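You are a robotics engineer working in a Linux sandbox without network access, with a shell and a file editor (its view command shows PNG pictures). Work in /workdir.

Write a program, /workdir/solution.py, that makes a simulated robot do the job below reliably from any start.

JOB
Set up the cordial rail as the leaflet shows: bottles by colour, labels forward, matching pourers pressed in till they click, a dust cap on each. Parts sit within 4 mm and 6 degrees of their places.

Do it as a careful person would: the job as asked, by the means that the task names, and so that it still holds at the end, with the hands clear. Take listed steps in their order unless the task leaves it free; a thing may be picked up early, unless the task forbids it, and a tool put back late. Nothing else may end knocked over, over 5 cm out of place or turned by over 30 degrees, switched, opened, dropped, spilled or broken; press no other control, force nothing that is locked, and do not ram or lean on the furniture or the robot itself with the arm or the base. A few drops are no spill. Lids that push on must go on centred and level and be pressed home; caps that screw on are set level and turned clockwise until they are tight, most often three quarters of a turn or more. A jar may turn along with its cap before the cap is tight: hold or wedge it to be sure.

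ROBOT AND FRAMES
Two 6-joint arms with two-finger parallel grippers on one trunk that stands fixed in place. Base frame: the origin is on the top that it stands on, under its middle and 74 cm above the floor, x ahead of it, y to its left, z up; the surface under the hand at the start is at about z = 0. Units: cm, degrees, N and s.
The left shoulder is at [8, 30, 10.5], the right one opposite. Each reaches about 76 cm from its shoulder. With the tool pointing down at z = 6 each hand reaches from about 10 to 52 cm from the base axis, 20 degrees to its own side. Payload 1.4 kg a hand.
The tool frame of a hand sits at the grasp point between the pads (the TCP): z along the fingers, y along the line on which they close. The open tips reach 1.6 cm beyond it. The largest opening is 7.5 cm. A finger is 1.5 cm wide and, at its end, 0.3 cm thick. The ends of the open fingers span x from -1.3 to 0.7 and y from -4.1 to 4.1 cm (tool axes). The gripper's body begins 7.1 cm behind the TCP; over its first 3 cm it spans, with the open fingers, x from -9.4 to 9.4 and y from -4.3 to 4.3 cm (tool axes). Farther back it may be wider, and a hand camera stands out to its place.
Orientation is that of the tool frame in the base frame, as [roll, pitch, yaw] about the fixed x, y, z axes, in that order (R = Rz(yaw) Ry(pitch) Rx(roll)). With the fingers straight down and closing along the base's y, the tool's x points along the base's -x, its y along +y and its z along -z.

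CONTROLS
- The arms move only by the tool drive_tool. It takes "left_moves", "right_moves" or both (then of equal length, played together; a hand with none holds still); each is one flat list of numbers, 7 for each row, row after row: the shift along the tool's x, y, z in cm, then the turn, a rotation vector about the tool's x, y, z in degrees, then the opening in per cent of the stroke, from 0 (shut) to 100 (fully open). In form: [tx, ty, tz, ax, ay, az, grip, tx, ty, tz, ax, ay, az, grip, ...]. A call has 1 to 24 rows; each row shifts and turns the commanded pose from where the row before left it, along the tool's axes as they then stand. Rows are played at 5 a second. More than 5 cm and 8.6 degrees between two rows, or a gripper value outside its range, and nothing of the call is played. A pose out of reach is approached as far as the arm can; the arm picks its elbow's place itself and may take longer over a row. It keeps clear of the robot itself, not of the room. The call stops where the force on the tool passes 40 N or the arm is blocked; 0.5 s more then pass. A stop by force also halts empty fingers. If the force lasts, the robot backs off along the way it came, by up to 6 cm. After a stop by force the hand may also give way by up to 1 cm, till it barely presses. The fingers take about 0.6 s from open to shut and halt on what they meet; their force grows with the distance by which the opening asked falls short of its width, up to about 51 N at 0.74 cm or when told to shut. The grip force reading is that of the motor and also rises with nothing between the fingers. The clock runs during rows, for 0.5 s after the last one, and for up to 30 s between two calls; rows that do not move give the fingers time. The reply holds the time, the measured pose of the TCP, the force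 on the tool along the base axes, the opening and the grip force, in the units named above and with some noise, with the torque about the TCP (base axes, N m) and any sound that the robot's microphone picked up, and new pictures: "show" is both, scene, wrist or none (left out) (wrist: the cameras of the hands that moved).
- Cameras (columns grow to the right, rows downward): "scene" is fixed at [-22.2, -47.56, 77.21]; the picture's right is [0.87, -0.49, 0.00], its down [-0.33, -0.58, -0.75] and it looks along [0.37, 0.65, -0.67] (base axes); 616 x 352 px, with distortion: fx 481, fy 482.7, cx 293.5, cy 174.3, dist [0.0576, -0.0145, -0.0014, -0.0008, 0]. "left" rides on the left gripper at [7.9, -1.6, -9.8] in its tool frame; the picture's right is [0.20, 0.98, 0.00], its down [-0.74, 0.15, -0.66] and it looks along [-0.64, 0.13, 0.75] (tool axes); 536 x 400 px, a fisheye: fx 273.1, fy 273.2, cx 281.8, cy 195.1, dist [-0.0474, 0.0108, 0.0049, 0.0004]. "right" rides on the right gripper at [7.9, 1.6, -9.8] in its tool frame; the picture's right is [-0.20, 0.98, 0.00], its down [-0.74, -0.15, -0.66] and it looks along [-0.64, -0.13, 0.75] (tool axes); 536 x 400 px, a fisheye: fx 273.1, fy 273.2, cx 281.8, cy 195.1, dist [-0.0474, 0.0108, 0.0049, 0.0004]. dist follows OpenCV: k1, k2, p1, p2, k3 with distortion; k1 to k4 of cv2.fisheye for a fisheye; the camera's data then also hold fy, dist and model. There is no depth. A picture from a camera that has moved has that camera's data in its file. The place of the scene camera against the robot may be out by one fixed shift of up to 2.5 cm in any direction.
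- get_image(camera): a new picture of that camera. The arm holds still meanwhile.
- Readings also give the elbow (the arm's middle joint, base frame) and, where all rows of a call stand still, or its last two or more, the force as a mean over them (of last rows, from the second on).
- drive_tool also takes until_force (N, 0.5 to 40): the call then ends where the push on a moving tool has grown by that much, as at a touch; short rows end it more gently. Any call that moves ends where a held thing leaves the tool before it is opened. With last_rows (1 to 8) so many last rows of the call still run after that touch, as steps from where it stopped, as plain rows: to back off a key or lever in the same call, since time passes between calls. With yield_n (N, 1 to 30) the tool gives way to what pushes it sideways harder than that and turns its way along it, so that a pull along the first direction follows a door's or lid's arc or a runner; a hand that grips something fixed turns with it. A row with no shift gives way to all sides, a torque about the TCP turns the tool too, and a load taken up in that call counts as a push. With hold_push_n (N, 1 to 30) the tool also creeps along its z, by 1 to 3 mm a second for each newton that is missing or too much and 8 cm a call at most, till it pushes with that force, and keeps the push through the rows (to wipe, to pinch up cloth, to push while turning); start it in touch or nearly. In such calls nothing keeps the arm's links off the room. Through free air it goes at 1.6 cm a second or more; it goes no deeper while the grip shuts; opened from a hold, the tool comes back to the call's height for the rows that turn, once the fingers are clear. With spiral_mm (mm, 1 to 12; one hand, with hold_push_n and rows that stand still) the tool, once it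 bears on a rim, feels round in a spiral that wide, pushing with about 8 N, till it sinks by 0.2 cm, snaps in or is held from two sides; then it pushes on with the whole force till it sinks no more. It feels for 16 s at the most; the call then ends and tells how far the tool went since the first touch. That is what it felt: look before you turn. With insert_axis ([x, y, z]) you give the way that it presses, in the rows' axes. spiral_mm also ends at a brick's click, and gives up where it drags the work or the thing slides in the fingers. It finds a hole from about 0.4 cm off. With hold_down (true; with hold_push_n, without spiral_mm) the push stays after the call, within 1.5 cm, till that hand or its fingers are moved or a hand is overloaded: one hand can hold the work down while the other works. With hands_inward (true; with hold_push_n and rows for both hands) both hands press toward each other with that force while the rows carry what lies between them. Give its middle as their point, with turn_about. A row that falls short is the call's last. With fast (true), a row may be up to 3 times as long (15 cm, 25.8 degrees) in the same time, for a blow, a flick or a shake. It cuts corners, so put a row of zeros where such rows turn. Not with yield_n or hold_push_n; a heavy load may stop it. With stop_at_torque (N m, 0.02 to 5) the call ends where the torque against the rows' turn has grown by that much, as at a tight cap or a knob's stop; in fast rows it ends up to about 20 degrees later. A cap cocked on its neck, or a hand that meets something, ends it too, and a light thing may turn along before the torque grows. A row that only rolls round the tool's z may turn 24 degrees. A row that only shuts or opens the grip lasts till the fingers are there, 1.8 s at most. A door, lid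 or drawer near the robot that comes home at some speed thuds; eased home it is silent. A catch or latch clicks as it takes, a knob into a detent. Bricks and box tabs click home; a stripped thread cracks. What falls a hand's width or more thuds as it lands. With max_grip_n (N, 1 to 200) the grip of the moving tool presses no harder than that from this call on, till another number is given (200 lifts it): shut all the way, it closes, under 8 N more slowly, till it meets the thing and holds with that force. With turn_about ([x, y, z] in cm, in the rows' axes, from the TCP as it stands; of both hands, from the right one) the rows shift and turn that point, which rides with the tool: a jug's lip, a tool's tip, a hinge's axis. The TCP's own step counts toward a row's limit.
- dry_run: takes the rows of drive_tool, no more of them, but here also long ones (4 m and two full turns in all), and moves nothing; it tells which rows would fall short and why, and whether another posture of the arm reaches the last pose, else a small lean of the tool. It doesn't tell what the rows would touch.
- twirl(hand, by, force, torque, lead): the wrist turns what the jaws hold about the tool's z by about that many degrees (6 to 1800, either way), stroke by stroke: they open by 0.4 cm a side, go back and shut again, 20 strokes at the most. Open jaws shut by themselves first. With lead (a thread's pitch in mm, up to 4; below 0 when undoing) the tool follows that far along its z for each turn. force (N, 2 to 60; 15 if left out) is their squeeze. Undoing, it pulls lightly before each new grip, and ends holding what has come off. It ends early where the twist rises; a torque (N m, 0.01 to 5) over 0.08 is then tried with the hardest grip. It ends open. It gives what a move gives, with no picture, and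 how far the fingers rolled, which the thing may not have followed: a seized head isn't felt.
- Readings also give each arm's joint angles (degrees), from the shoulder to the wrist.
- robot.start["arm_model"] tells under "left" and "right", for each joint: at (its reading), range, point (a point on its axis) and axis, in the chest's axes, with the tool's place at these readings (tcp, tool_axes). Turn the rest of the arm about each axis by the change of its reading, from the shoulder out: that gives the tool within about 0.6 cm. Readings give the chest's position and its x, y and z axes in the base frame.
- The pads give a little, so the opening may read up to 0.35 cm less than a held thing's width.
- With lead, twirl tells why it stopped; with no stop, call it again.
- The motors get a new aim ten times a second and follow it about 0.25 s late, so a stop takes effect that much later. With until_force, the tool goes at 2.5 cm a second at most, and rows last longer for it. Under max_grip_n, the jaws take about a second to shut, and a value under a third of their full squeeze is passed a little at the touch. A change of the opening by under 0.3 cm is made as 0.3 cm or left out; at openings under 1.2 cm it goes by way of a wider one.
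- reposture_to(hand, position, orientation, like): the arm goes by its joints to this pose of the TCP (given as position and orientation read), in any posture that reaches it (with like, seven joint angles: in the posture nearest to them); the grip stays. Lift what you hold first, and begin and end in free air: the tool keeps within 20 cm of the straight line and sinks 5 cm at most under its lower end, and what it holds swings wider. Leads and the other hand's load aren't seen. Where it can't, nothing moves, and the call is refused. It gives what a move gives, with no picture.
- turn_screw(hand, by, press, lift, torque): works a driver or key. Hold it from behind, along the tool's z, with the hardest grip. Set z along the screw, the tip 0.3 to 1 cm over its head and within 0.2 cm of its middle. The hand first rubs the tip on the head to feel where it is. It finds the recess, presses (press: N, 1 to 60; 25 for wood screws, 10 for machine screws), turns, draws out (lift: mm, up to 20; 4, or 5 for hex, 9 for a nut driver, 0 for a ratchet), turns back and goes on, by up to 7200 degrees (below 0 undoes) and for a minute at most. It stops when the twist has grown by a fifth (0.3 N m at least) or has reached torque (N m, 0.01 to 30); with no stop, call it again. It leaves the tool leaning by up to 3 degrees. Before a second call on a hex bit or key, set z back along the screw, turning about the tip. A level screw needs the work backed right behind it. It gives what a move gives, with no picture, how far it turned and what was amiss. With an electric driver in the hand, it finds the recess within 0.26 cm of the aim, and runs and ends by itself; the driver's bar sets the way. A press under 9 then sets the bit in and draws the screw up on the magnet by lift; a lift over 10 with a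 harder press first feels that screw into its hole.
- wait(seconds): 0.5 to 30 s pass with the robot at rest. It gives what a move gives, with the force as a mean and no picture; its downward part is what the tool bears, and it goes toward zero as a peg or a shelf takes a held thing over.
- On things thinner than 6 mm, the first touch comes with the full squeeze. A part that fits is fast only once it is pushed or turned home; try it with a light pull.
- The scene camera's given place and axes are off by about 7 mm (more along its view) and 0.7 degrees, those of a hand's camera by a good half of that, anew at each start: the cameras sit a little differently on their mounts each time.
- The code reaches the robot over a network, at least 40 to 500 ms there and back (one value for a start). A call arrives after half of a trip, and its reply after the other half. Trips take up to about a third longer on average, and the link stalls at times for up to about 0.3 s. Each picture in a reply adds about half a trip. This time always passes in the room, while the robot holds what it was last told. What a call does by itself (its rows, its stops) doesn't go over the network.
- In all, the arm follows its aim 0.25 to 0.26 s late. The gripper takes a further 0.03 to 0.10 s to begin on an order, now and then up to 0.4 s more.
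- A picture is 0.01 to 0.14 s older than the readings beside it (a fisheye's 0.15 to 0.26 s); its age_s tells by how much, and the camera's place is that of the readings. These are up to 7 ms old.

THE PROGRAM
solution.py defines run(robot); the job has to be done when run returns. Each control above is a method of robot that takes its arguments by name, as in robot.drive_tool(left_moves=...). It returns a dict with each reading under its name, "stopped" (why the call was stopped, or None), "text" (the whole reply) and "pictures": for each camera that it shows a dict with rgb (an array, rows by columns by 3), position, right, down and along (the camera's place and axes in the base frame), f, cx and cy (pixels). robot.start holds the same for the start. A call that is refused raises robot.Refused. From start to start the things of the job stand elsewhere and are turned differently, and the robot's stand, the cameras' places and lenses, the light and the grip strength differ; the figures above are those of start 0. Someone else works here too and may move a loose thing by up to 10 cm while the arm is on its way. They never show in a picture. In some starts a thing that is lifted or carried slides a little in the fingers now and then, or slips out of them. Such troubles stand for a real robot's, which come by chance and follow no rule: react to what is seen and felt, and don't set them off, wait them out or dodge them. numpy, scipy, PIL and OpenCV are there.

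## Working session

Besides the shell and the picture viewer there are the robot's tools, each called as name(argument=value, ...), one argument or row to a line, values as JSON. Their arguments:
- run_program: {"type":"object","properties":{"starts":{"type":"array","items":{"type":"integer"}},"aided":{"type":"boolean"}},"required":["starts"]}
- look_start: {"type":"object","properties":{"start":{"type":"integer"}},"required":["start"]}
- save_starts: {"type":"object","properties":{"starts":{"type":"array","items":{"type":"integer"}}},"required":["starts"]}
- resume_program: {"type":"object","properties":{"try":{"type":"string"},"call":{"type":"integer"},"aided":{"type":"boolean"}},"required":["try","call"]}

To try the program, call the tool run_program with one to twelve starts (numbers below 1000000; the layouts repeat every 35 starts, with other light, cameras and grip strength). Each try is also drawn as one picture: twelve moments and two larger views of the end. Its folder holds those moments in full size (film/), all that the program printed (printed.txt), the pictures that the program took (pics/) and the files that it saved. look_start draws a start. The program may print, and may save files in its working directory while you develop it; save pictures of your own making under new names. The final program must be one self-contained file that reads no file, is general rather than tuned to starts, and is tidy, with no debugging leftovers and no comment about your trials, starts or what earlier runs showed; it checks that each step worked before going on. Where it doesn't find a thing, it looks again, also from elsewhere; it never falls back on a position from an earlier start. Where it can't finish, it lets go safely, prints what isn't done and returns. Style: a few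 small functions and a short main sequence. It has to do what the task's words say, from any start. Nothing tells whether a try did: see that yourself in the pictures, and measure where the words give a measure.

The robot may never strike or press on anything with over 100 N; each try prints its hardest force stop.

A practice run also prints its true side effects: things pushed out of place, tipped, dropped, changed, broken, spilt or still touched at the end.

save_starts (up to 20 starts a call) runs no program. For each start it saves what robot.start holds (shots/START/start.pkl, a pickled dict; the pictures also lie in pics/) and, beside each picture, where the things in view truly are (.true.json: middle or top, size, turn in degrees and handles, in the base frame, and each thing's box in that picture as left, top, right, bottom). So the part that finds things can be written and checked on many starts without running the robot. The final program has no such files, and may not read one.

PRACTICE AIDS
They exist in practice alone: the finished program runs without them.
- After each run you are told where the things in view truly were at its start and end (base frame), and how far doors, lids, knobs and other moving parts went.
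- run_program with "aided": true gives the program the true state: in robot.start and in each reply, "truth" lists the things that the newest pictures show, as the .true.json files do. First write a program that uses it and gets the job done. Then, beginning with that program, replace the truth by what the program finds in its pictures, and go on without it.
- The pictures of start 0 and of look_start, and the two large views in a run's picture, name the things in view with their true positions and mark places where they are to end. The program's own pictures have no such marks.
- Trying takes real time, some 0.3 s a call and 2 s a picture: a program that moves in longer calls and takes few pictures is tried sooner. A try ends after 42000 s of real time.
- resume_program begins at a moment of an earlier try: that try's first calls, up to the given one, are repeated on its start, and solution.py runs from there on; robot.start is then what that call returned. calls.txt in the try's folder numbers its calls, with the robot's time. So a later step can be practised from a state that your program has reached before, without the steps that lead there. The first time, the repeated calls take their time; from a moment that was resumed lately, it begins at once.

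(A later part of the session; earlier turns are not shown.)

```bash
cd /workdir && cat p/c_view.py p/d_see.py
```

```text
# ---------------------------------------------------------------- pictures and self-calibration

FINGERTIPS = np.array([(0.48, -3.96, 1.6), (0.48, 3.96, 1.6)])
FINGER = np.array([(0.4, 0, 1.6), (0.4, 0.25, 1.6), (-0.55, 0, 1.6), (-2.9, 0, -1.5), (-9, 0.3, -6.6),
                   (0.9, 0.3, -7), (0.8, 2.5, -4.7), (0.9, 2.6, -7)])
SPREADS = np.array([0.35, 0.35, 0.35, 3, 2, 2] + [0.4] * 3 + [0.3] * 3 + [3] * 3)
PLAY = np.array([0.18, 0.15, 0.08, 0.12, 0.18, 0.2])


def sample(image, pixels):
    """Values of an image at pixels; zero outside it."""
    flat = np.nan_to_num(pixels, nan=-9).reshape(-1, 2).astype(np.float32)
    rows = np.pad(flat, ((0, 256 - len(flat) % 256), (0, 0))).reshape(-1, 256, 2)
    values = cv2.remap(image, rows, None, cv2.INTER_LINEAR).reshape(-1, *image.shape[2:])
    return values[:len(flat)].reshape(pixels.shape[:-1] + image.shape[2:]).astype(np.float32)


def hand_pixels(lens, hand, gap):
    """Marks the pixels that a hand covers, given its pose in the camera's frame."""
    mask = np.zeros(lens["rgb"].shape[:2], np.uint8)
    parts = [(FINGER + (0, gap / 2, 0)) * (1, side, 1) for side in (-1, 1)]
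    for corners in parts + [np.array(list(product((-9.4, 0.5), (-5, 5), (-6.3, -14))))]:
        points = np.vstack([np.linspace(a, b, 5) for a, b in combinations(corners, 2)])
        cv2.fillConvexPoly(mask, cv2.convexHull(project(lens, apply(hand, points)).round().astype(np.int32)), 1)
    return cv2.dilate(mask, np.ones((7, 7), np.uint8))


def open_pixels(arm, gap):
    """Marks the pixels of a hand's camera that neither the hand nor the rim of the lens covers."""
    own = hand_pixels(arm.lens, inv(arm.mount), gap)
    return cv2.circle(0 * own, (round(arm.lens["cx"]), round(arm.lens["cy"])), round(1.02 * arm.lens["f"]), 1, -1) & ~own


class View:
    """A picture of a hand's camera and the posture that it was taken in."""

    def __init__(self, arm, rgb):
        self.arm, self.rgb, self.bent, self.gap = arm, rgb, arm.bent, arm.gap
        self.number, self.features, self.exact = arm.bench.looks, None, False
        self.place(np.zeros(6))

    def place(self, play):
        self.play = play
        self.tool = links(self.arm.base, self.bent + self.arm.offsets + play)[-1]
        self.pose = self.tool @ self.arm.mount
        self.eye = self.pose[:3, 3]
        self.open = open_pixels(self.arm, self.gap)

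    def pixels(self, points):
        return project(self.arm.lens, (points - self.eye) @ self.pose[:3, :3])

    def sees(self, points, solids=(), pixels=None):
        seen = sample(self.open, self.pixels(points) if pixels is None else pixels) > 0
        for solid in solids:
            seen &= ~solid.hides(points, self.eye)
        return seen


def find_fingertips(views):
    """The pixels of the two open fingertips: the ends of what stays dark in all pictures of one hand."""
    warmth = np.sort([view.rgb @ np.float32([1.2, 0, -0.5]) for view in views], 0)[-5:].mean(0)
    fine = cv2.resize(warmth[110:260, 150:410].clip(0, 255).astype(np.uint8), None, fx=4, fy=4, interpolation=cv2.INTER_CUBIC)
    tips = []
    for left in (0, 520):
        half = fine[:, left:left + 520]
        _, dark = cv2.threshold(half, 0, 1, cv2.THRESH_BINARY_INV | cv2.THRESH_OTSU)
        _, labels, stats, _ = cv2.connectedComponentsWithStats(dark)
        rows, columns = np.nonzero(labels == 1 + stats[1:, cv2.CC_STAT_AREA].argmax())
        end = rows < rows.min() + 6
        tips.append((150 + (left + columns[end].mean() - 1.5) / 4, 110 + (rows[end].mean() - 5) / 4))
    return np.array(tips)


def features(view):
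    if view.features is None:
        sift = cv2.SIFT_create(contrastThreshold=0.02, enable_precise_upscale=True)
        spots, marks = sift.detectAndCompute(cv2.cvtColor(view.rgb, cv2.COLOR_RGB2GRAY), cv2.erode(view.open, np.ones((9, 9))))
        marks = np.zeros((0, 128), np.float32) if marks is None else unit(np.sqrt(marks))
        view.features = sight_lines(view.arm.lens, np.reshape([spot.pt for spot in spots], (-1, 2))), marks
    return view.features


def matches(views):
    """Rows of two pictures' numbers and the sight lines on which they see the same spot."""
    rows = []
    for i, j in combinations(range(len(views)), 2):
        (lines_i, marks_i), (lines_j, marks_j) = features(views[i]), features(views[j])
        if min(len(marks_i), len(marks_j)) < 10:
            continue
        unlike = 1 - marks_i @ marks_j.T
        partner, nearest = unlike.argmin(1), np.partition(unlike, 1, 1)
        sure = (nearest[:, 0] < 0.5 * nearest[:, 1]) & (unlike.argmin(0)[partner] == np.arange(len(partner)))
        pairs = np.c_[lines_i, lines_j[partner]][sure & (norm(lines_i - lines_j[partner], axis=1) > 0.01)]
        if len(pairs) >= 10:
            rows.append(np.c_[np.tile((i, j), (len(pairs), 1)), pairs][::len(pairs) // 60 + 1])
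    return np.vstack(rows)


def slopes(function, values):
    """The value of a function and its derivatives by the last axis of its argument."""
    value = function(values)
    return value, np.stack([(function(values + step) - value) / 1e-4 for step in np.eye(values.shape[-1]) * 1e-4], -1)


def camera_poses(views, errors):
    """Where the cameras stood, given joint offsets, mount errors and a base shift for each picture."""
    bases = np.array([BASES[view.arm.name] for view in views]) + errors[:, 12:]
    tools = links(bases.T, np.array([view.bent for view in views]) + errors[:, :6])[-1]
    return tools @ np.array([MOUNTS[view.arm.name] for view in views]) @ nudge(errors[:, 6:12])


def sight_misses(views, pairs, errors):
    """By how many pixels matching sight lines miss each other; errors are given for each picture as first and as second."""
    first, second = (camera_poses(views, part)[pairs[:, k].astype(int)] for k, part in enumerate(np.hsplit(errors, 2)))
    a, b = np.einsum("nij,nj->ni", first[:, :3, :3], pairs[:, 2:5]), np.einsum("nij,nj->ni", second[:, :3, :3], pairs[:, 5:])
    apart = first[:, :3, 3] - second[:, :3, 3]
    across_a, across_b = np.cross(apart, a), np.cross(apart, b)
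    return views[0].arm.lens["f"] * (across_a * b).sum(1) / np.sqrt((across_a ** 2 + across_b ** 2).sum(1) + 1e-3)


def doubts(arm, errors):
    """How badly errors suit their usual sizes, the fingertips' pixels and the first readings, which are right."""
    tips = project(arm.lens, apply(inv(MOUNTS[arm.name] @ nudge(errors[6:12])), FINGERTIPS)) - arm.tip_pixels
    first = links(BASES[arm.name] + errors[12:], arm.first_bent + errors[:6])[-1][:3, 3] - arm.first_position
    return np.r_[errors / SPREADS, tips.ravel() / 0.8, first / 0.25]


def calibrate(arms, views, pairs=None):
    """Fits the errors of the arms, and the play of their joints in each picture, so that matching sight lines meet."""
    pairs, owners = matches(views) if pairs is None else pairs, np.array([arms.index(view.arm) for view in views])
    count = len(arms) * len(SPREADS)
    spread = sparse.hstack([sparse.kron(np.eye(len(arms))[owners], np.eye(len(SPREADS))),
                            sparse.kron(np.eye(len(views)), np.eye(len(SPREADS), 6))]).tocsr()
    columns = (pairs[:, :2, None].astype(int) * len(SPREADS) + np.arange(len(SPREADS))).ravel()
    rows = np.repeat(np.arange(len(pairs)), 2 * len(SPREADS))
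    values, play = np.r_[np.ravel([arm.errors for arm in arms]), np.zeros(6 * len(views))], np.tile(PLAY, len(views))
    for tolerance in (30, 15, 8, 5, 3, 2, 1.5, 1, 1, 1):
        miss, slope = slopes(lambda errors: sight_misses(views, pairs, errors), np.tile((spread @ values).reshape(len(views), -1), 2))
        slope = sparse.csr_matrix((slope.ravel(), (rows, columns)), (len(pairs), spread.shape[0])) @ spread
        doubt, steep = zip(*(slopes(partial(doubts, arm), arm.errors) for arm in arms), (values[count:] / play, np.diag(1 / play)))
        steep, weighed = sparse.block_diag(steep), slope.T.multiply((tolerance / (tolerance ** 2 + miss ** 2)) ** 2)
        values -= np.linalg.solve((weighed @ slope + steep.T @ steep).toarray(), weighed @ miss + steep.T @ np.concatenate(doubt))
        for arm, errors in zip(arms, np.split(values[:count], len(arms))):
            arm.set_errors(errors.copy())
    for view, play in zip(views, values[count:].reshape(-1, 6)):
        view.place(play)
    return miss


# ---------------------------------------------------------------- shapes, colours and outlines

COLOURS = ("red", "yellow", "green", "purple")
HUES = (6, -84, -154, 68)
PAINT, DARK, WOOD, METAL, LIGHT, CORDIAL = 0, 4, 5, 6, 7, 8
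CONTRASTS = np.array([255] * 7 + [60] + [22] * 4)

# Along a thing's z, from its lower end: cylinders (start, end, radius) that fill it, and profiles (z, radius) of one tint.
BULK = {"bottle": ((0, 10.8, 2.6), (10.8, 12.6, 2.1), (12.6, 16.5, 1.4)),
        "pourer": ((0, 2, 0.88), (2, 3, 1.45), (3, 7.6, 0.5)),
        "cap": ((0, 5.2, 0.9),)}
LOOKS = {"bottle": ((PAINT, ((13.85, 1.36), (15.35, 1.36))), (CORDIAL, ((0.8, 0), (0.8, 2.22), (10.3, 2.22), (10.8, 2.05), (10.8, 0)))),
         "pourer": ((PAINT, ((2, 0), (2, 1.45), (3, 1.45), (3, 0))), (DARK, ((0, 0), (0, 0.72), (0.4, 0.83), (2.3, 0.83)))),
         "cap": ((DARK, ((0, 0), (0, 0.9), (4.9, 0.9), (5.2, 0.6), (5.2, 0))),)}
LABEL_RADIUS, LABEL_HALF, LABEL_HEIGHTS = 2.63, 69.5, np.linspace(4, 7.8, 12)
BOXES = {"rail": [(shift(z=1.75), (3.2, 15.95, 1.75)), (shift(z=0.25), (3.2, 18.2, 0.25)), (shift(48), (10, 150, 150))],
         "holder": [(shift(5.25, 0, 1.5), (5.75, 6, 1.5)), (shift(), (11, 6, 0.3))]
         + [(shift(x, y), (0.35, 0.35, 1.7)) for x, y in product((-3.4, -8.5), (-3, 3))],
         "leaflet": [(turn(Y, 31) @ shift(2, 0, 15.5), (2.3, 22, 16)), (shift(15, 0, 8), (6, 22, 8))]}
POCKETS, POCKET_HALF, POCKET_FLOOR, RAIL_HEIGHT = (12.75, 4.25, -4.25, -12.75), 2.9, 0.5, 3.5
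TAGS = shift(-3.25, np.array(POCKETS), 1.9) @ turn(Y, -90)
PLUG_HEIGHT, CAP_HEIGHT = 14.5, 3.2
HOLES, BLOCK_HEIGHT, PLATE_HEIGHT = tuple(product((2.5, 8.0), (-3, 3))), 3.0, 0.8


@dataclass(eq=False)
class Thing:
    kind: str
    pose: np.ndarray
    colour: int = DARK
    tags: tuple = ()        # the colours of a rail's pockets
    since: int = 0          # the first picture that shows it where it is now
    moves: int = 0
    tries: int = 0
    unsure: bool = False
    place: "Place" = None   # the seat that it was put in
    clicked: bool = False
    done: bool = False

    @property
    def name(self):
        return self.kind if self.colour == DARK else f"{COLOURS[self.colour]} {self.kind}"

    @property
    def length(self):
        return BULK[self.kind][-1][1] if self.kind in BULK else 6.0

    @property
    def middle(self):
        return apply(self.pose, self.length / 2 * UP)[0]

    @property
    def base(self):
        """The bottle that it sits on, or else itself."""
        return self.place.seat.base if self.place and self.kind != "bottle" else self

    @property
    def upright(self):
        return self.pose[Z, Z] > 0.9

    def balls(self):
        return np.array([(0, 0, z, radius) for low, high, radius in BULK[self.kind]
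                         for z in np.linspace(max(low, 0.7 * radius), max(high - 0.7 * radius, low), int((high - low) / radius) + 1)])

    def solids(self):
        if self.kind in BOXES:
            return [Solid(self.pose @ pose, half) for pose, half in BOXES[self.kind]]
        return [Solid(self.pose @ shift(z=(low + high) / 2), (0, 0, (high - low) / 2), radius)
                for low, high, radius in BULK[self.kind]]


def ramp(values, zero, one):
    return np.clip((values - zero) / (one - zero), 0, 1)


def ring(radius, z=0.0, angles=np.arange(7.5, 360, 15)):
    return np.stack(np.broadcast_arrays(radius * np.cos(np.radians(angles)), radius * np.sin(np.radians(angles)), z), -1)


def table_colour(views):
    """The colour of the bare table in front of the robot, as one camera sees it."""
    points = np.stack(grid(np.arange(5.0, 35), np.arange(-25.0, 25), [0.0]), -1)
    seen = np.vstack([sample(view.rgb, view.pixels(points))[sample(view.open, view.pixels(points)) > 0] for view in views]) + 8
    unclipped = seen[seen.max(1) <= max(255, np.percentile(seen.max(1), 50))]
    return np.float32(np.median(unclipped / unclipped[:, 1:2], 0) * np.median(seen[:, 1]))


@lru_cache(maxsize=12)
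def tints(view):
    """For each pixel, from 0 to 255: how much it is like each paint, dark, wood, metal, light and each cordial."""
    light = np.log((cv2.GaussianBlur(np.float32(view.rgb), (0, 0), 0.6) + 8) / view.arm.table_colour)
    warm, blue = light[..., 0] - light[..., 1], light[..., 2] - light[..., 1]
    strength, hue, brightest = np.hypot(warm, blue), angle_of(blue, warm), light.max(-1)
    dark, pale = ramp(brightest, -0.6, -0.95), ramp(strength, 0.42, 0.3)
    maps = [ramp(strength, 0.22, 0.42) * ramp(np.abs(wrap(hue - own)), 26, 16) for own in HUES]
    maps += [dark * pale, ramp(-blue, 0.02, 0.08) * pale * (1 - dark), ramp(blue, 0.05, 0.11) * pale * (1 - dark), view.rgb[..., 2] / 255]
    maps += [ramp(strength * np.cos(np.radians(hue - own)) - 0.25 * brightest, -0.5, 1.6) for own in HUES]
    return np.dstack([np.uint8(255 * one) for one in maps])


def evidence(views, points, solids=()):
    """The tints at points in space, from 0 to 1, as a mean over the pictures; near and steep views count most."""
    total, weights = 0.0, 1e-7
    for view in views:
        pixels, sight = view.pixels(points), view.eye - points
        weight = view.sees(points, solids, pixels) * (np.abs(unit(sight)[..., Z]) + 0.3) ** 2 / (sight ** 2).sum(-1)
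        total, weights = total + sample(tints(view), pixels) * np.float32(weight[..., None]), weights + weight
    return total / weights[..., None] / 255


def lathe_outline(profile, eye):
    """Points round what an eye sees of a turned surface, and directions that keep it on the left."""
    facing, angles, profile = angle_of(eye[Y], eye[X]), np.arange(-172.5, 180, 15), np.array(profile, float)
    rises, flares = np.diff(profile, axis=0).T
    grazing = (profile[:-1, 1] + flares * (eye[Z] - profile[:-1, 0]) / (rises + 1e-9)) / norm(eye[:2])
    halves = np.r_[0, np.degrees(np.arccos(grazing.clip(-1, 1))), 0]
    points, ways = [], []
    for (z, radius), below, above in zip(profile, halves, halves[1:]):
        rim = angles[((np.abs(angles) < below) != (np.abs(angles) < above)) & (radius > 0)] + facing
        points.append(ring(radius, z, rim))
        ways.append(ring(np.sign(above - below), 0, rim + 90))
    for (low, high, half), side in product(zip(profile, profile[1:], halves[1:]), (-1, 1)):
        start, end = (ring(radius, z, facing + side * half) for z, radius in (low, high))
        count = min(14, round(norm(end - start) / 0.3)) * (0 < half < 180)
        points.append(np.linspace(start, end, 2 * count + 1)[1::2])
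        ways.append(np.tile(side * unit(end - start), (count, 1)))
    return np.vstack(points), np.vstack(ways)


def frame_outline(pose, half_x, half_y):
    """Points round a rectangle, and directions that keep it on the left."""
    sides = turn(Z, np.arange(0, 360, 90))
    points = np.vstack(apply(sides, [(1, y, 0) for y in np.linspace(-0.7, 0.7, 5)])) * (half_x, half_y, 0)
    return apply(pose, points), np.repeat((pose @ sides)[:, :3, Y], 5, 0)


def rail_outline(rail):
    parts = [(*frame_outline(pose, 0.8, 2), colour) for pose, colour in zip(TAGS, rail.tags)]
    for y, (half, side) in product(POCKETS, ((POCKET_HALF, -1), (POCKET_HALF + 0.3, 1))):
        points, ways = frame_outline(shift(0, y, RAIL_HEIGHT), half, half)
        parts.append((points, side * ways, LIGHT))
    return parts


def outline(thing, eye):
    """Points on the edges of a thing in its own frame, the edges' directions and the tint on their left."""
    eye = apply(inv(thing.pose), eye)[0]
    parts = [(*lathe_outline(profile, eye), tint if tint == DARK else tint + thing.colour) for tint, profile in LOOKS.get(thing.kind, ())]
    if thing.kind == "rail":
        parts = rail_outline(thing)
    elif thing.kind == "holder":
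        parts = [(ring(0.97, BLOCK_HEIGHT) + (x, y, 0), np.cross(ring(1), UP), LIGHT) for x, y in HOLES]
    elif thing.kind == "bottle":
        parts += [(ring(LABEL_RADIUS, LABEL_HEIGHTS, side * LABEL_HALF), np.tile(side * UP, (len(LABEL_HEIGHTS), 1)), LIGHT)
                  for side in (-1, 1) if abs(wrap(angle_of(eye[Y], eye[X]) - side * LABEL_HALF)) < 50]
    points, ways, tint = zip(*parts)
    points, ways, tint = np.vstack(points), np.vstack(ways), np.repeat(tint, [len(part) for part in points])
    under_collar = (thing.kind == "pourer") & rod(2.15 * UP, 2.85 * UP, 1.35).hides(points, eye)
    under_label = (tint >= CORDIAL) & (np.abs(angle_of(points[:, Y], points[:, X])) < LABEL_HALF + 38) & (np.abs(points[:, Z] - 5.7) < 3.8)
    shown = ~under_collar & ~under_label
    return points[shown], ways[shown], tint[shown]


def find_label(bottle, views, solids):
    """The angle from a bottle's x to the middle of its label: the side where a coloured stripe tops pale paper."""
    angles, votes = np.arange(0, 360, 3), 0
    points = apply(bottle.pose, ring(LABEL_RADIUS, np.r_[9.2, 8.9, 8.6, 5.9:7.8:0.3][:, None], angles))
    for view in views:
        sight, pixels = view.eye - points[0], view.pixels(points)
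        square = ramp((unit(sight @ bottle.pose[:3, :3]) * ring(1, 0, angles)).sum(-1), 0.2, 0.6)
        square *= ramp((unit(sight @ bottle.pose[:3, :2]) * ring(1, 0, angles)[:, :2]).sum(-1), 0.4, 0.7)
        coloured, pale = sample(tints(view), pixels)[..., CORDIAL + bottle.colour], np.log(sample(view.rgb, pixels).min(-1) + 8)
        striped = np.minimum(ramp(coloured[:3].max(0) - np.percentile(coloured[3:], 25, 0), 15, 55),
                             ramp(np.percentile(pale[3:], 70, 0) - pale[:3].min(0), 0.1, 0.55)) - 0.5
        votes = votes + striped * square * view.sees(points[[0, 5]], solids).all(0) / (sight ** 2).sum(-1)
    off = np.abs(wrap(angles[:, None] - angles))
    scores = (ramp(off, LABEL_HALF + 4, LABEL_HALF - 4) - off / 3000) @ votes
    return angles[(scores - off[0] * np.abs(votes).max() / 200).argmax()]


def edges(thing, view, solids, reach):
    """Seeks a thing's edges within a reach in cm: its points, their normals, the pixels found and how many were in sight."""
    points, ways, tint = outline(thing, view.eye)
    places = apply(thing.pose, points)
    pixels = view.pixels(places)
    along = unit(view.pixels(apply(thing.pose, points + 0.01 * ways)) - pixels)
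    normals = along @ [[0, 1], [-1, 0]]
    span = np.ceil(np.clip(reach * view.arm.lens["f"] / norm(places.mean(0) - view.eye), 2, 25))
    steps = np.arange(-span - 2, span + 2.1, 0.5)
    lines = pixels[:, None] + steps[:, None] * normals[:, None] + np.multiply.outer((-1, 0, 1), along[:, None])
    visible = view.sees(places, solids, pixels) & (sample(view.open, pixels + 2 * normals) > 0)
    own = sample(tints(view), lines).mean(0)[np.arange(len(points)), :, tint] / CONTRASTS[tint, None]
    rgb, steps, drop = sample(view.rgb, lines).mean(0), steps[4:-4], (own[:, :-8] - own[:, 8:]).clip(0, 1)
    change = norm(rgb[:, 3:-5] - rgb[:, 5:-3], axis=-1)
    score = (change == cv2.dilate(change, np.ones((1, 3)))) * drop * change / (change + 8)
    best = (score * (1 - 0.5 * np.abs(steps) / span)).argmax(1)
    peak = change ** 4 * (np.abs(np.arange(len(steps)) - best[:, None]) <= 2) + 1e-9
    offset = peak @ steps / peak.sum(1)
    found = visible & (score[np.arange(len(best)), best] > 0.22) & (np.abs(steps[best]) < span)
    return points[found], normals[found], (pixels + offset[:, None] * normals)[found], visible.sum()


def fit(thing, views, spread, solids=(), frame=None, reaches=(0.8, 0.4, 0.2, 0.12)):
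    """Moves a thing onto its edges in the pictures, the last of which counts as exact; tells what share of them each bears out.

    The spread is how far it may well shift and turn along the axes of a frame, by default the world's at its middle.
    """
    start = thing.pose
    frame = shift(*thing.middle) if frame is None else frame
    values = np.zeros(6 + 2 * len(views))
    slack = np.array([[0.2 if view.exact or view is views[-1] else 0.5 + 35 / norm(view.eye - frame[:3, 3])] for view in views])

    def misses(values):
        thing.pose = frame @ nudge(values[:6] * spread) @ inv(frame) @ start
        return [((view.pixels(apply(thing.pose, points)) + slip - pixels) * normals).sum(1)
                for view, slip, (points, normals, pixels, _) in zip(views, values[6:].reshape(-1, 2) * slack, found)]

    def residuals(values):
        miss = np.concatenate(misses(values)) / (0.4 + 4 * reach)
        return np.r_[1.5 * miss / (1 + miss ** 2) ** 0.35, values]

    for reach in reaches:
        found = [edges(thing, view, solids, reach) for view in views]
        values = least_squares(residuals, values, max_nfev=8, ftol=1e-3).x
        hits = [np.exp(-miss ** 2 / 2).sum() for miss in misses(values)]
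    return np.add(hits, 2) / [visible + 4 for *_, visible in found]


def locate(thing, views, spread, solids, frame=None):
    """As fit, but a bottle's label is sought all round it."""
    if thing.kind == "bottle":
        rough = replace(thing)
        fit(rough, views, spread, solids, frame, (0.8, 0.4))
        thing.pose = thing.pose @ turn(Z, find_label(rough, views, solids))
    return fit(thing, views, spread, solids, frame)


def aligned(view, thing, solids):
    """A copy of a picture, shifted so that it shows a thing exactly where that is taken to be."""
    seen, view = replace(thing), copy(view)
    fit(seen, [view], (0.3, 0.3, 0.05, 0.01, 0.01, 0.01), solids, pointing(thing.middle, view.eye - thing.middle))
    view.pose = thing.pose @ inv(seen.pose) @ view.pose
    view.eye, view.exact = view.pose[:3, 3], True
    return view
```

```bash
cd /workdir && cat p/e_find.py p/f_move.py
```

```text
# ---------------------------------------------------------------- finding things

CELL, TABLE_HALF = 0.4, (42, 59)
FLAT, LYING = np.array([1.5, 1.5, 0.15, 0.01, 0.01, 5]), np.array([1.5, 1.5, 0.2, 4, 4, 15])


class Plan:
    """What the pictures show on level planes over a part of the table."""

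    def __init__(self, views, middle=(32.0, 0.0), reach=(60, 88)):
        self.views, self.layers = views, {}
        self.cells = np.stack(np.meshgrid(*(np.arange(m - r, m + r, CELL) for m, r in zip(middle, reach)), [0.0], indexing="ij"), -1)[:, :, 0]

    def layer(self, z):
        if z not in self.layers:
            self.layers[z] = evidence(self.views, self.cells + z * UP).astype(np.float32)
        return self.layers[z]

    def match(self, pattern, yaw):
        """How well a pattern suits each cell; it lists weights, tints and sets of points at one height."""
        score = 0
        for weight, tint, points in pattern:
            cells = np.round(apply(turn(Z, yaw), points)[:, :2] / CELL).astype(int)
            size = np.abs(cells).max()
            kernel = np.zeros((2 * size + 1,) * 2, np.float32)
            np.add.at(kernel, tuple(cells.T + size), weight / len(cells))
            score = score + cv2.filter2D(self.layer(points[0][Z])[..., tint], -1, kernel)
        return score

    def places(self, pattern, count, yaws=(0,)):
        """The poses on the table that suit a pattern best."""
        scores = np.array([self.match(pattern, yaw) for yaw in yaws])
        best = scores.max(0)
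        peaks = np.argwhere((best == cv2.dilate(best, np.ones((7, 7)))) & (best > 0.08))
        peaks = sorted(map(tuple, peaks), key=lambda cell: -best[cell])[:count]
        return [shift(*self.cells[cell]) @ turn(Z, yaws[scores[(slice(None), *cell)].argmax()]) for cell in peaks]


def patch(xs, ys, z):
    return np.stack(grid(xs, ys, [z]), -1)


def nearest_views(views, point, solids=(), count=5):
    """The pictures that show a point from nearest, the nearest last."""
    showing = [view for view in views if view.sees(point, solids)]
    return sorted(showing, key=lambda view: -norm(view.eye - point))[-count:]


def best_fitting(kind, poses, views, spread):
    rated = []
    for thing in (Thing(kind, pose) for pose in poses):
        if near := nearest_views(views, thing.pose[:3, 3], count=7):
            rated.append((fit(thing, near, spread, frame=thing.pose).mean(), thing))
    if not rated:
        raise Setback(f"the {kind} was not found")
    return max(rated, key=lambda pair: pair[0])[1]


def find_rail(plan):
    """The rail, with its x pointing away from the robot."""
    along = np.arange(-15.5, 16, 0.5)
    pattern = [(1, METAL, patch(np.arange(-2.5, 3, 0.5), along, 3.5)), (-0.7, METAL, patch((-5, -4.2, 4.2, 5), along, 3.5)),
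               (-0.3, METAL, patch(np.arange(-3, 3.1, 0.5), (-20, -19, 19, 20), 3.5))]
    pose = plan.places(pattern, 1, np.arange(-90, 90, 2))[0]
    rail = best_fitting("rail", pose @ shift(y=np.arange(-3, 3.1, 1)), plan.views, FLAT)
    shown = evidence(plan.views, apply(rail.pose @ TAGS, patch((-0.5, 0, 0.5), (-1, 0, 1), 0))).mean(1)
    rail.tags = max(permutations(range(len(COLOURS))), key=lambda order: shown[range(len(TAGS)), order].sum())
    return rail


def find_holder(plan):
    """The holder, with its x pointing from the plate to the block."""
    holes, around = (np.vstack([ring(radius, 3.0) + (x, y, 0) for x, y in HOLES]) for radius in (0.5, 2.2))
    pattern = [(-1.5, LIGHT, holes), (1.5, LIGHT, around), (0.3, WOOD, around),
               (0.3, WOOD, patch(np.arange(-10.0, -2), np.arange(-5.0, 6), 0.9)), (-0.6, WOOD, patch(np.arange(-11.0, 12), (-8, 8), 0.9))]
    return best_fitting("holder", plan.places(pattern, 1, np.arange(0, 360, 4)), plan.views, FLAT)


def spots(views, pairs):
    """The points in space where matching sight lines meet."""
    first, second = (np.array([view.pose for view in views])[pairs[:, k].astype(int)] for k in (0, 1))
    a, b = np.einsum("nij,nj->ni", first[:, :3, :3], pairs[:, 2:5]), np.einsum("nij,nj->ni", second[:, :3, :3], pairs[:, 5:])
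    apart, normal = second[:, :3, 3] - first[:, :3, 3], np.cross(a, b)
    depth = (np.cross(apart, b) * normal).sum(1) / ((normal ** 2).sum(1) + 1e-9)
    sure = (depth > 5) & (norm(normal, axis=1) > 0.15) & (np.abs((apart * unit(normal)).sum(1)) < 0.2)
    return (first[:, :3, 3] + depth[:, None] * a)[sure]


def find_leaflet(rail, points):
    """The middle of the leaflet's front edge: its print lies on a plane that leans back, somewhere behind the rail."""
    points = points[(points[:, Z] > 1) & (points[:, Z] < 27) & (norm(apply(inv(rail.pose), points)[:, :2] - (22, 0), axis=1) < 40)]
    back, yaw = grid(np.arange(6, 30, 0.4), np.arange(-24, 25))
    poses = rail.pose @ shift(back) @ turn(Z, yaw)
    local = apply(inv(poses), points[::len(points) // 600 + 1])
    on_face = np.abs(local[..., X] - 0.6 * local[..., Z]) < 0.7
    best = on_face.sum(1).argmax()
    return Thing("leaflet", poses[best] @ shift(y=np.percentile(local[best, on_face[best], Y], (1, 99)).mean()))


def robot_solids():
    mast = [rod((0, 0, 0), (0, 0, 5), 4.8), rod((0, 0, 0), (0, 0, 13), 3.8), rod((0.5, 0, 11), (-15.8, 0, 56), 3)]
    return mast + [solid for x, y, _ in BASES.values()
                   for solid in (Solid(shift(x, y, 0.3), (3.8, 10.2, 0.6)), rod((x, y, 0), (x, y, 14), 4.5))]


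def likeness(thing, views, solids):
    """How well the pictures show a thing's tints just inside its outline and not just outside: 1 at best."""
    scores = []
    for view in views:
        points, ways, tint = outline(thing, view.eye)
        places = apply(thing.pose, points)
        outward = unit(np.cross(ways @ thing.pose[:3, :3].T, view.eye - places))
        inside, outside = (sample(tints(view), view.pixels(places + step * outward))[np.arange(len(tint)), tint % CORDIAL] / 255 for step in (-0.35, 0.4))
        scores.append((inside * (1 - outside))[view.sees(places, solids) & (tint != LIGHT)])
    scores = np.concatenate(scores)
    return scores.sum() / (len(scores) + 15)


def guesses(plan, kind, colour):
    """Poses in which a thing of this kind may be resting."""
    def blob(z, inner, outer, weight=1.0):
        return [(weight, colour, ring(inner, z)), (-weight, colour, ring(outer, z))]

    def rod_at(z, xs, half, tint):
        return [(1, tint, patch(xs, (-half / 2, 0, half / 2), z)), (-1, tint, patch(xs, (-half - 0.8, half + 0.8), z))]

    if kind == "bottle":
        lying = blob(2.6, 0.5, 2.8) + rod_at(2.6, (-13.5, -13, -12.5, -5.2, -4.7, -4.2), 2.6, colour)
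        return (plan.places(blob(3.5, 1, 4) + blob(9.5, 1, 4) + blob(14.4, 0.6, 3), 4)
                + [pose @ shift(-14.6, 0, 2.6) @ turn(Y, 90) for pose in plan.places(lying, 4, np.arange(0, 360, 5))])
    if kind == "pourer":
        lying = blob(1.5, 0.4, 2.4, 2) + rod_at(1.5, (-2, -1.6, -1.2), 0.8, DARK)
        return ([pose @ shift(z=1.0) for pose in plan.places(blob(3.5, 0.9, 2.4), 2)]
                + [pose @ turn(Z, yaw) @ shift(-2.5, 0, 1.45) @ turn(Y, 90)
                   for pose in plan.places(lying, 3, np.arange(0, 360, 10)) for yaw in (-25, 0, 25, 90, 155, 180, 205, 270)])
    lying = rod_at(0.9, np.arange(-2.0, 2.1, 0.4), 0.9, DARK) + [(-0.4, DARK, patch((-3.6, 3.6), (0,), 0.9))]
    return (plan.places(blob(1.5, 0.3, 1.8) + blob(3.0, 0.3, 1.8) + blob(4.7, 0.3, 1.8), 12)
            + [pose @ shift(-2.6, 0, 0.9) @ turn(Y, 90) for pose in plan.places(lying, 8, np.arange(0, 180, 10))])


def rested(thing, fixtures):
    """The thing, raised onto the holder if it is over it."""
    x, y, _ = apply(inv(fixtures["holder"].pose), thing.middle)[0]
    if abs(x) < 11 and abs(y) < 6 and not (thing.kind == "pourer" and thing.upright):
        thing.pose = shift(z=BLOCK_HEIGHT if x > -0.5 else PLATE_HEIGHT) @ thing.pose
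    return thing


def on_table(rail, point, margin=0.0):
    return (np.abs(apply(inv(rail.pose), point)[0, :2]) + margin < TABLE_HALF).all()


def overlaps(thing, solids):
    axis = apply(thing.pose, np.outer(np.linspace(0.3, 0.8, 4) * thing.length, UP))
    return any(solid.distance(axis).min() < (0.4 if thing.kind == "cap" else 0) for solid in solids)


def find_things(plan, kind, colour, count, fixtures, solids):
    """Up to so many things of a kind and colour that stand clear of the known solids, the surest first."""
    rated = []
    for pose in guesses(plan, kind, colour):
        thing = rested(Thing(kind, pose, colour), fixtures)
        views = nearest_views(plan.views, thing.middle, solids, 6)
        if views and on_table(fixtures["rail"], thing.middle):
            locate(thing, views, FLAT if thing.upright else LYING, solids)
            rated.append((likeness(thing, views, solids), thing))
    found = []
    for score, thing in sorted(rated, key=lambda pair: -pair[0]):
        if score > 0.2 and not overlaps(thing, solids + [solid for other in found for solid in other.solids()]):
            found.append(thing)
    return found[:count]


def find_open_end(cap, views, solids):
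    """Turns a lying cap end for end if its chamfered top suits the pictures from square across it better that way."""
    both = cap.pose, cap.pose @ shift(z=cap.length) @ turn(X, 180)
    weights = [ramp(abs(unit(view.eye - cap.middle) @ cap.pose[:3, Z]), 0.45, 0.25) + 0.01 for view in views]
    shares = [[fit(replace(cap, pose=pose), [view], LYING, solids)[0] for view in views] for pose in both]
    note("ends", cap, views[-1], np.subtract(*shares), np.array(weights))
    cap.pose = both[np.argmax(np.dot(shares, weights))]


def gone(thing, view, solids):
    """Whether a picture has a clear sight of where a thing's colour should be, and does not show it there."""
    heights = [z for z, _ in LOOKS[thing.kind][0][1]]
    points = apply(thing.pose, np.mean(heights) * UP) + np.array(list(product((-0.9, 0, 0.9), repeat=3)))
    return (norm(thing.middle - view.eye) < 40 and view.sees(points + 0.1 * UP, solids).all()
            and sample(tints(view), view.pixels(points))[:, thing.colour].max() < 50)


# ---------------------------------------------------------------- keeping clear

PARKED = np.array([35.0, -50, 116, -6, 0, 0])
CLEAR_SIGHT = unit(np.array([0, -0.35, 1]))
# Where the robot will not let a hand come, to keep clear of its own body.
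KEEP_OUT = [rod((0, 0, 0), (0, 0, 5), 5.3)] + [Solid(shift(x, y), half, radius) for x, y, _ in BASES.values()
                                               for half, radius in (((3.8, 10.2, 7.1), 1.1), ((0, 0, 15.5), 6.2))]


class Bench:
    """The arms and all that is known about the table."""

    def __init__(self, robot):
        self.arms = [Arm(robot, name, self) for name in BASES]
        self.fixtures, self.things, self.tries, self.busy = {}, [], [], self.arms[0]
        self.views, self.looks = deque(maxlen=30), 0

    def solids(self, *ignored):
        """All that stands in the room, but for some things and what is carried."""
        carried = [arm.held for arm in self.arms]
        return robot_solids() + [solid for thing in (*self.fixtures.values(), *self.things)
                                 if thing not in ignored and thing.base not in carried for solid in thing.solids()]


def limbs(arm, joints):
    """Solids round an arm in a posture, and round what it carries."""
    frames = links(arm.base, joints)
    shoulder, elbow, wrist = (frame[:3, 3] for frame in frames[1:4])
    palm, fingers, camera = apply(frames[6], ((-CRANK, 0, -6), (-1, 0, -1.5), (10, 0, -11)))
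    return ([rod(shoulder, elbow, 7.5), rod(elbow, wrist, 7), rod(wrist, palm, 8), rod(palm, fingers, 3.5), rod(palm, camera, 3.5)]
            + [solid for thing in arm.bench.things if thing.base is arm.held for solid in thing.solids()])


def unsure_zones(bench):
    return [rod(thing.middle * (1, 1, -4), thing.middle * (1, 1, 2), 9) for thing in bench.things if thing.unsure]


def obstacles(bench, *ignored):
    return KEEP_OUT + bench.solids(*ignored)


def clearance(arm, joints, solids, gap, thing=None, in_hand=None, floor=0.0):
    """For each posture, the least room between the arm, with a thing in its hand, and the solids or the table."""
    frames, balls = links(arm.base, joints), body_balls(arm.name, gap)
    parts = [(frames[index], own) for index, own in balls.items()] + ([(frames[6] @ in_hand, thing.balls())] if thing else [])
    room = np.full(len(joints), 10.0)
    for frame, own in parts if len(joints) else ():
        middle = own[:, :3].mean(0)
        middles, span = apply(frame, middle)[:, 0], (norm(own[:, :3] - middle, axis=1) + own[:, 3]).max()
        centres = apply(frame, own[:, :3])
        room = np.minimum(room, (centres[..., Z] - own[:, 3]).min(1) - floor)
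        for solid in solids:
            near = solid.distance(middles) - span < room
            if near.any():
                room[near] = np.minimum(room[near], (solid.distance(centres[near]) - own[:, 3]).min(1))
    return room


def waypoints(arm, ends, count):
    """Random postures about and above the way between two, with the hand tilted much as it is on that way."""
    noise = RANDOM.normal((0, -0.6, -0.6, 0, 0, 0), (0.8, 1, 1, 0.6, 0.3, 0.4), (count, 6)) * RANDOM.uniform(3, 40, (count, 1))
    noise[:, 3] -= noise[:, 1] + noise[:, 2]
    nodes = ends[0] + RANDOM.uniform(-0.4, 1.4, (count, 1)).clip(0, 1) * (ends[1] - ends[0]) + noise
    return nodes.clip(LOWEST + arm.offsets + 4, HIGHEST + arm.offsets - 4)


def route(arm, goal):
    """Postures that lead to a goal with as much room as can be had, and keep a held bottle about upright."""
    ends, groups = np.array([arm.joints, goal]), (arm.bench.solids(), KEEP_OUT, unsure_zones(arm.bench), limbs(arm.other, arm.other.joints))

    def rooms(joints):
        return np.array([clearance(arm, joints, solids, arm.gap, arm.held, arm.in_hand) for solids in groups if solids])

    def margin(joints):
        free, near_ends = rooms(joints), (end_rooms[:, None] - 0.25 + 0.2 * cdist(joints * LEVERS, ends * LEVERS)).min(-1)
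        allowed = arm.leeway(joints) >= min(0, arm.leeway(ends).min())
        if arm.held and arm.held.kind == "bottle":
            upright = (links(arm.base, np.vstack([ends, joints]))[-1] @ arm.in_hand)[:, Z, Z]
            allowed &= upright[2:] > upright[:2].min() - 0.08
        return np.where(allowed, np.where(free < near_ends, free, np.inf).min(0), -9)

    end_rooms = rooms(ends)
    for least in (5, 3.5, 3, 2.5, 2, 1.6, 1.3, 1.1, 1):
        nodes = waypoints(arm, ends, 600)
        path = shortest_path(np.vstack([ends, nodes[margin(nodes) > least][:90]]),
                             lambda a, b: margin(refined((a, b), 1.0)).min() > least)
        if path is not None:
            return path
    raise Setback(f"the {arm.name} arm finds no free way")


def shortest_path(nodes, is_free):
    """The way from the first node to the second; edges are checked when it would take them, and doubted beside blocked ones."""
    apart = cdist(nodes * LEVERS, nodes * LEVERS)
    lengths, checked = apart + 4, set()
    for _ in range(200):
        before = dijkstra(lengths, indices=1, return_predecessors=True)[1]
        if before[0] < 0:
            break
        path = [0]
        while path[-1] != 1:
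            path.append(before[path[-1]])
        for edge in sorted(set(zip(path, path[1:])) - checked, key=min):
            if not is_free(*nodes[list(edge)]):
                doubt = 1 + 0.15 * np.exp(-np.maximum.outer(*apart[list(edge)]) / 15)
                lengths *= doubt * doubt.T
                lengths[edge] = lengths[edge[::-1]] = 0
                break
            checked.add(edge)
        else:
            return nodes[path[1:]]
    return None


def mirrored(arm, joints):
    side = np.sign(arm.base[Y])
    return np.multiply(joints, (side, 1, 1, 1, side, side))


def park(arm):
    if np.abs(arm.joints - mirrored(arm, PARKED)).max() > 10:
        arm.follow(route(arm, mirrored(arm, PARKED)))


def travel(arm, joints, looks=()):
    """Goes to a posture; so many cm before it, it looks whether the loose things are still where they were."""
    if not arm.other.held:
        park(arm.other)
    path = refined(np.vstack([arm.joints, route(arm, joints)]), 1.0)
    steps = norm(np.diff(links(arm.base, path)[-1][:, :3, 3], axis=0), axis=1)
    *legs, last = np.split(path, np.searchsorted(np.cumsum(steps), steps.sum() - np.array(looks)))
    for leg in filter(len, legs):
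        arm.follow(leg)
        watch(look(arm))
    arm.follow(last, pace=2.5 if arm.held else 3.5)
    arm.take_command()


def back_off(arm, solids):
    """Draws a hand a little way back from where it is, by the way with the most room."""
    ways = unit(RANDOM.normal(0, 0.7, (150, 3)) - arm.tool[:3, Z])
    paths = joints_for(arm.base, shift(*np.multiply.outer(ways.T, np.arange(1, 6))) @ arm.tool)
    usable = arm.leeway(paths).min(1) > min(0, arm.leeway(arm.joints))
    room = clearance(arm, paths[usable].reshape(-1, 6), solids, arm.gap, arm.held, arm.in_hand)
    costs = np.exp(-room).reshape(-1, 5).mean(1) - 0.3 * ways[usable] @ (UP if arm.held else -arm.tool[:3, Z])
    if usable.any():
        arm.follow(paths[usable][costs.argmin()], pace=1.0)


def look(arm):
    view = View(arm, arm.robot.get_image(camera=arm.name)["pictures"][arm.name]["rgb"])
    arm.bench.views.append(view)
    arm.bench.looks += 1
    return view


def watch(view):
    bench, other = view.arm.bench, limbs(view.arm.other, view.arm.other.joints)
    for thing in bench.things:
        if not thing.place and not thing.unsure and gone(thing, view, obstacles(bench, thing) + unsure_zones(bench) + other):
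            thing.unsure, thing.since = True, view.number
            raise Setback(f"the {thing.name} is no longer where it was")


def viewpoint(arm, things, dislike):
    """The cost of the best posture for a look at some things, and that posture; dislike rates the directions to the eye."""
    axes = np.vstack([apply(thing.pose, np.outer(np.linspace(-0.5, thing.length, 4), UP)) for thing in things])
    points, mask = np.vstack(axes[:, None] + ring(2.2, 0, np.arange(0, 360, 120))), open_pixels(arm, arm.gap)
    other = limbs(arm.other, arm.other.joints if arm.other.held else mirrored(arm.other, PARKED))
    best = RANDOM.uniform(LOWEST, HIGHEST, (250, 6))
    for spread in (40, 15, 8, 4):
        joints = np.vstack([best, RANDOM.normal(best.repeat(100, 0), spread)])
        joints = joints[arm.leeway(joints) > 4]
        cameras = links(arm.base, joints)[-1] @ arm.mount
        eyes, sights = cameras[:, :3, 3], cameras[:, :3, 3] - axes.mean(0)
        cost = (np.abs(norm(sights, axis=1) - 20) + 0.06 * norm((joints - arm.joints) * LEVERS, axis=1) + dislike(unit(sights))
                + 80 * (1 + (unit(sights) * (cameras[:, :3, :3] @ CLEAR_SIGHT)).sum(1)))
        few = cost.argsort()[:300]
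        covered = sample(mask, project(arm.lens, apply(inv(cameras[few]), points))) == 0
        for solid in arm.bench.solids(*things) + other[:5]:
            covered |= solid.hides(points, eyes[few, None])
        room = clearance(arm, joints[few], obstacles(arm.bench) + unsure_zones(arm.bench) + other, arm.gap)
        cost = cost[few] + 80 * covered.mean(1) + 100 * (4 - room).clip(0)
        best = joints[few[cost.argsort()[:30]]]
    return cost.min(), best[0]


def look_at(bench, things, earlier):
    """A free hand's picture of things, across the earlier ones or else across a lying thing; a label's edge is to show."""
    def dislike(sights):
        cost = 60 * (sights[:, Z] - (0.38 if things[0].middle[Z] > 7 else 0.75)) ** 2
        if things[0].kind == "bottle":
            x, y, _ = (sights @ things[0].pose[:3, :3]).T
            cost += np.abs(np.abs(angle_of(y, x)) - 52) / 3
        if not things[0].upright and not earlier:
            cost += 150 * (sights @ things[0].pose[:3, Z]) ** 2
        return cost + sum(30 * (unit(sights[:, :2]) @ unit((view.eye - things[0].middle)[:2])) ** 2 for view in earlier[-1:])

    options = [(*viewpoint(arm, things, dislike), arm) for arm in bench.arms if not arm.held]
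    cost, joints, arm = min(options, key=lambda option: option[0])
    if cost > 250:
        raise Setback(f"the {things[0].name} cannot be looked at")
    travel(arm, joints)
    return look(arm)
```

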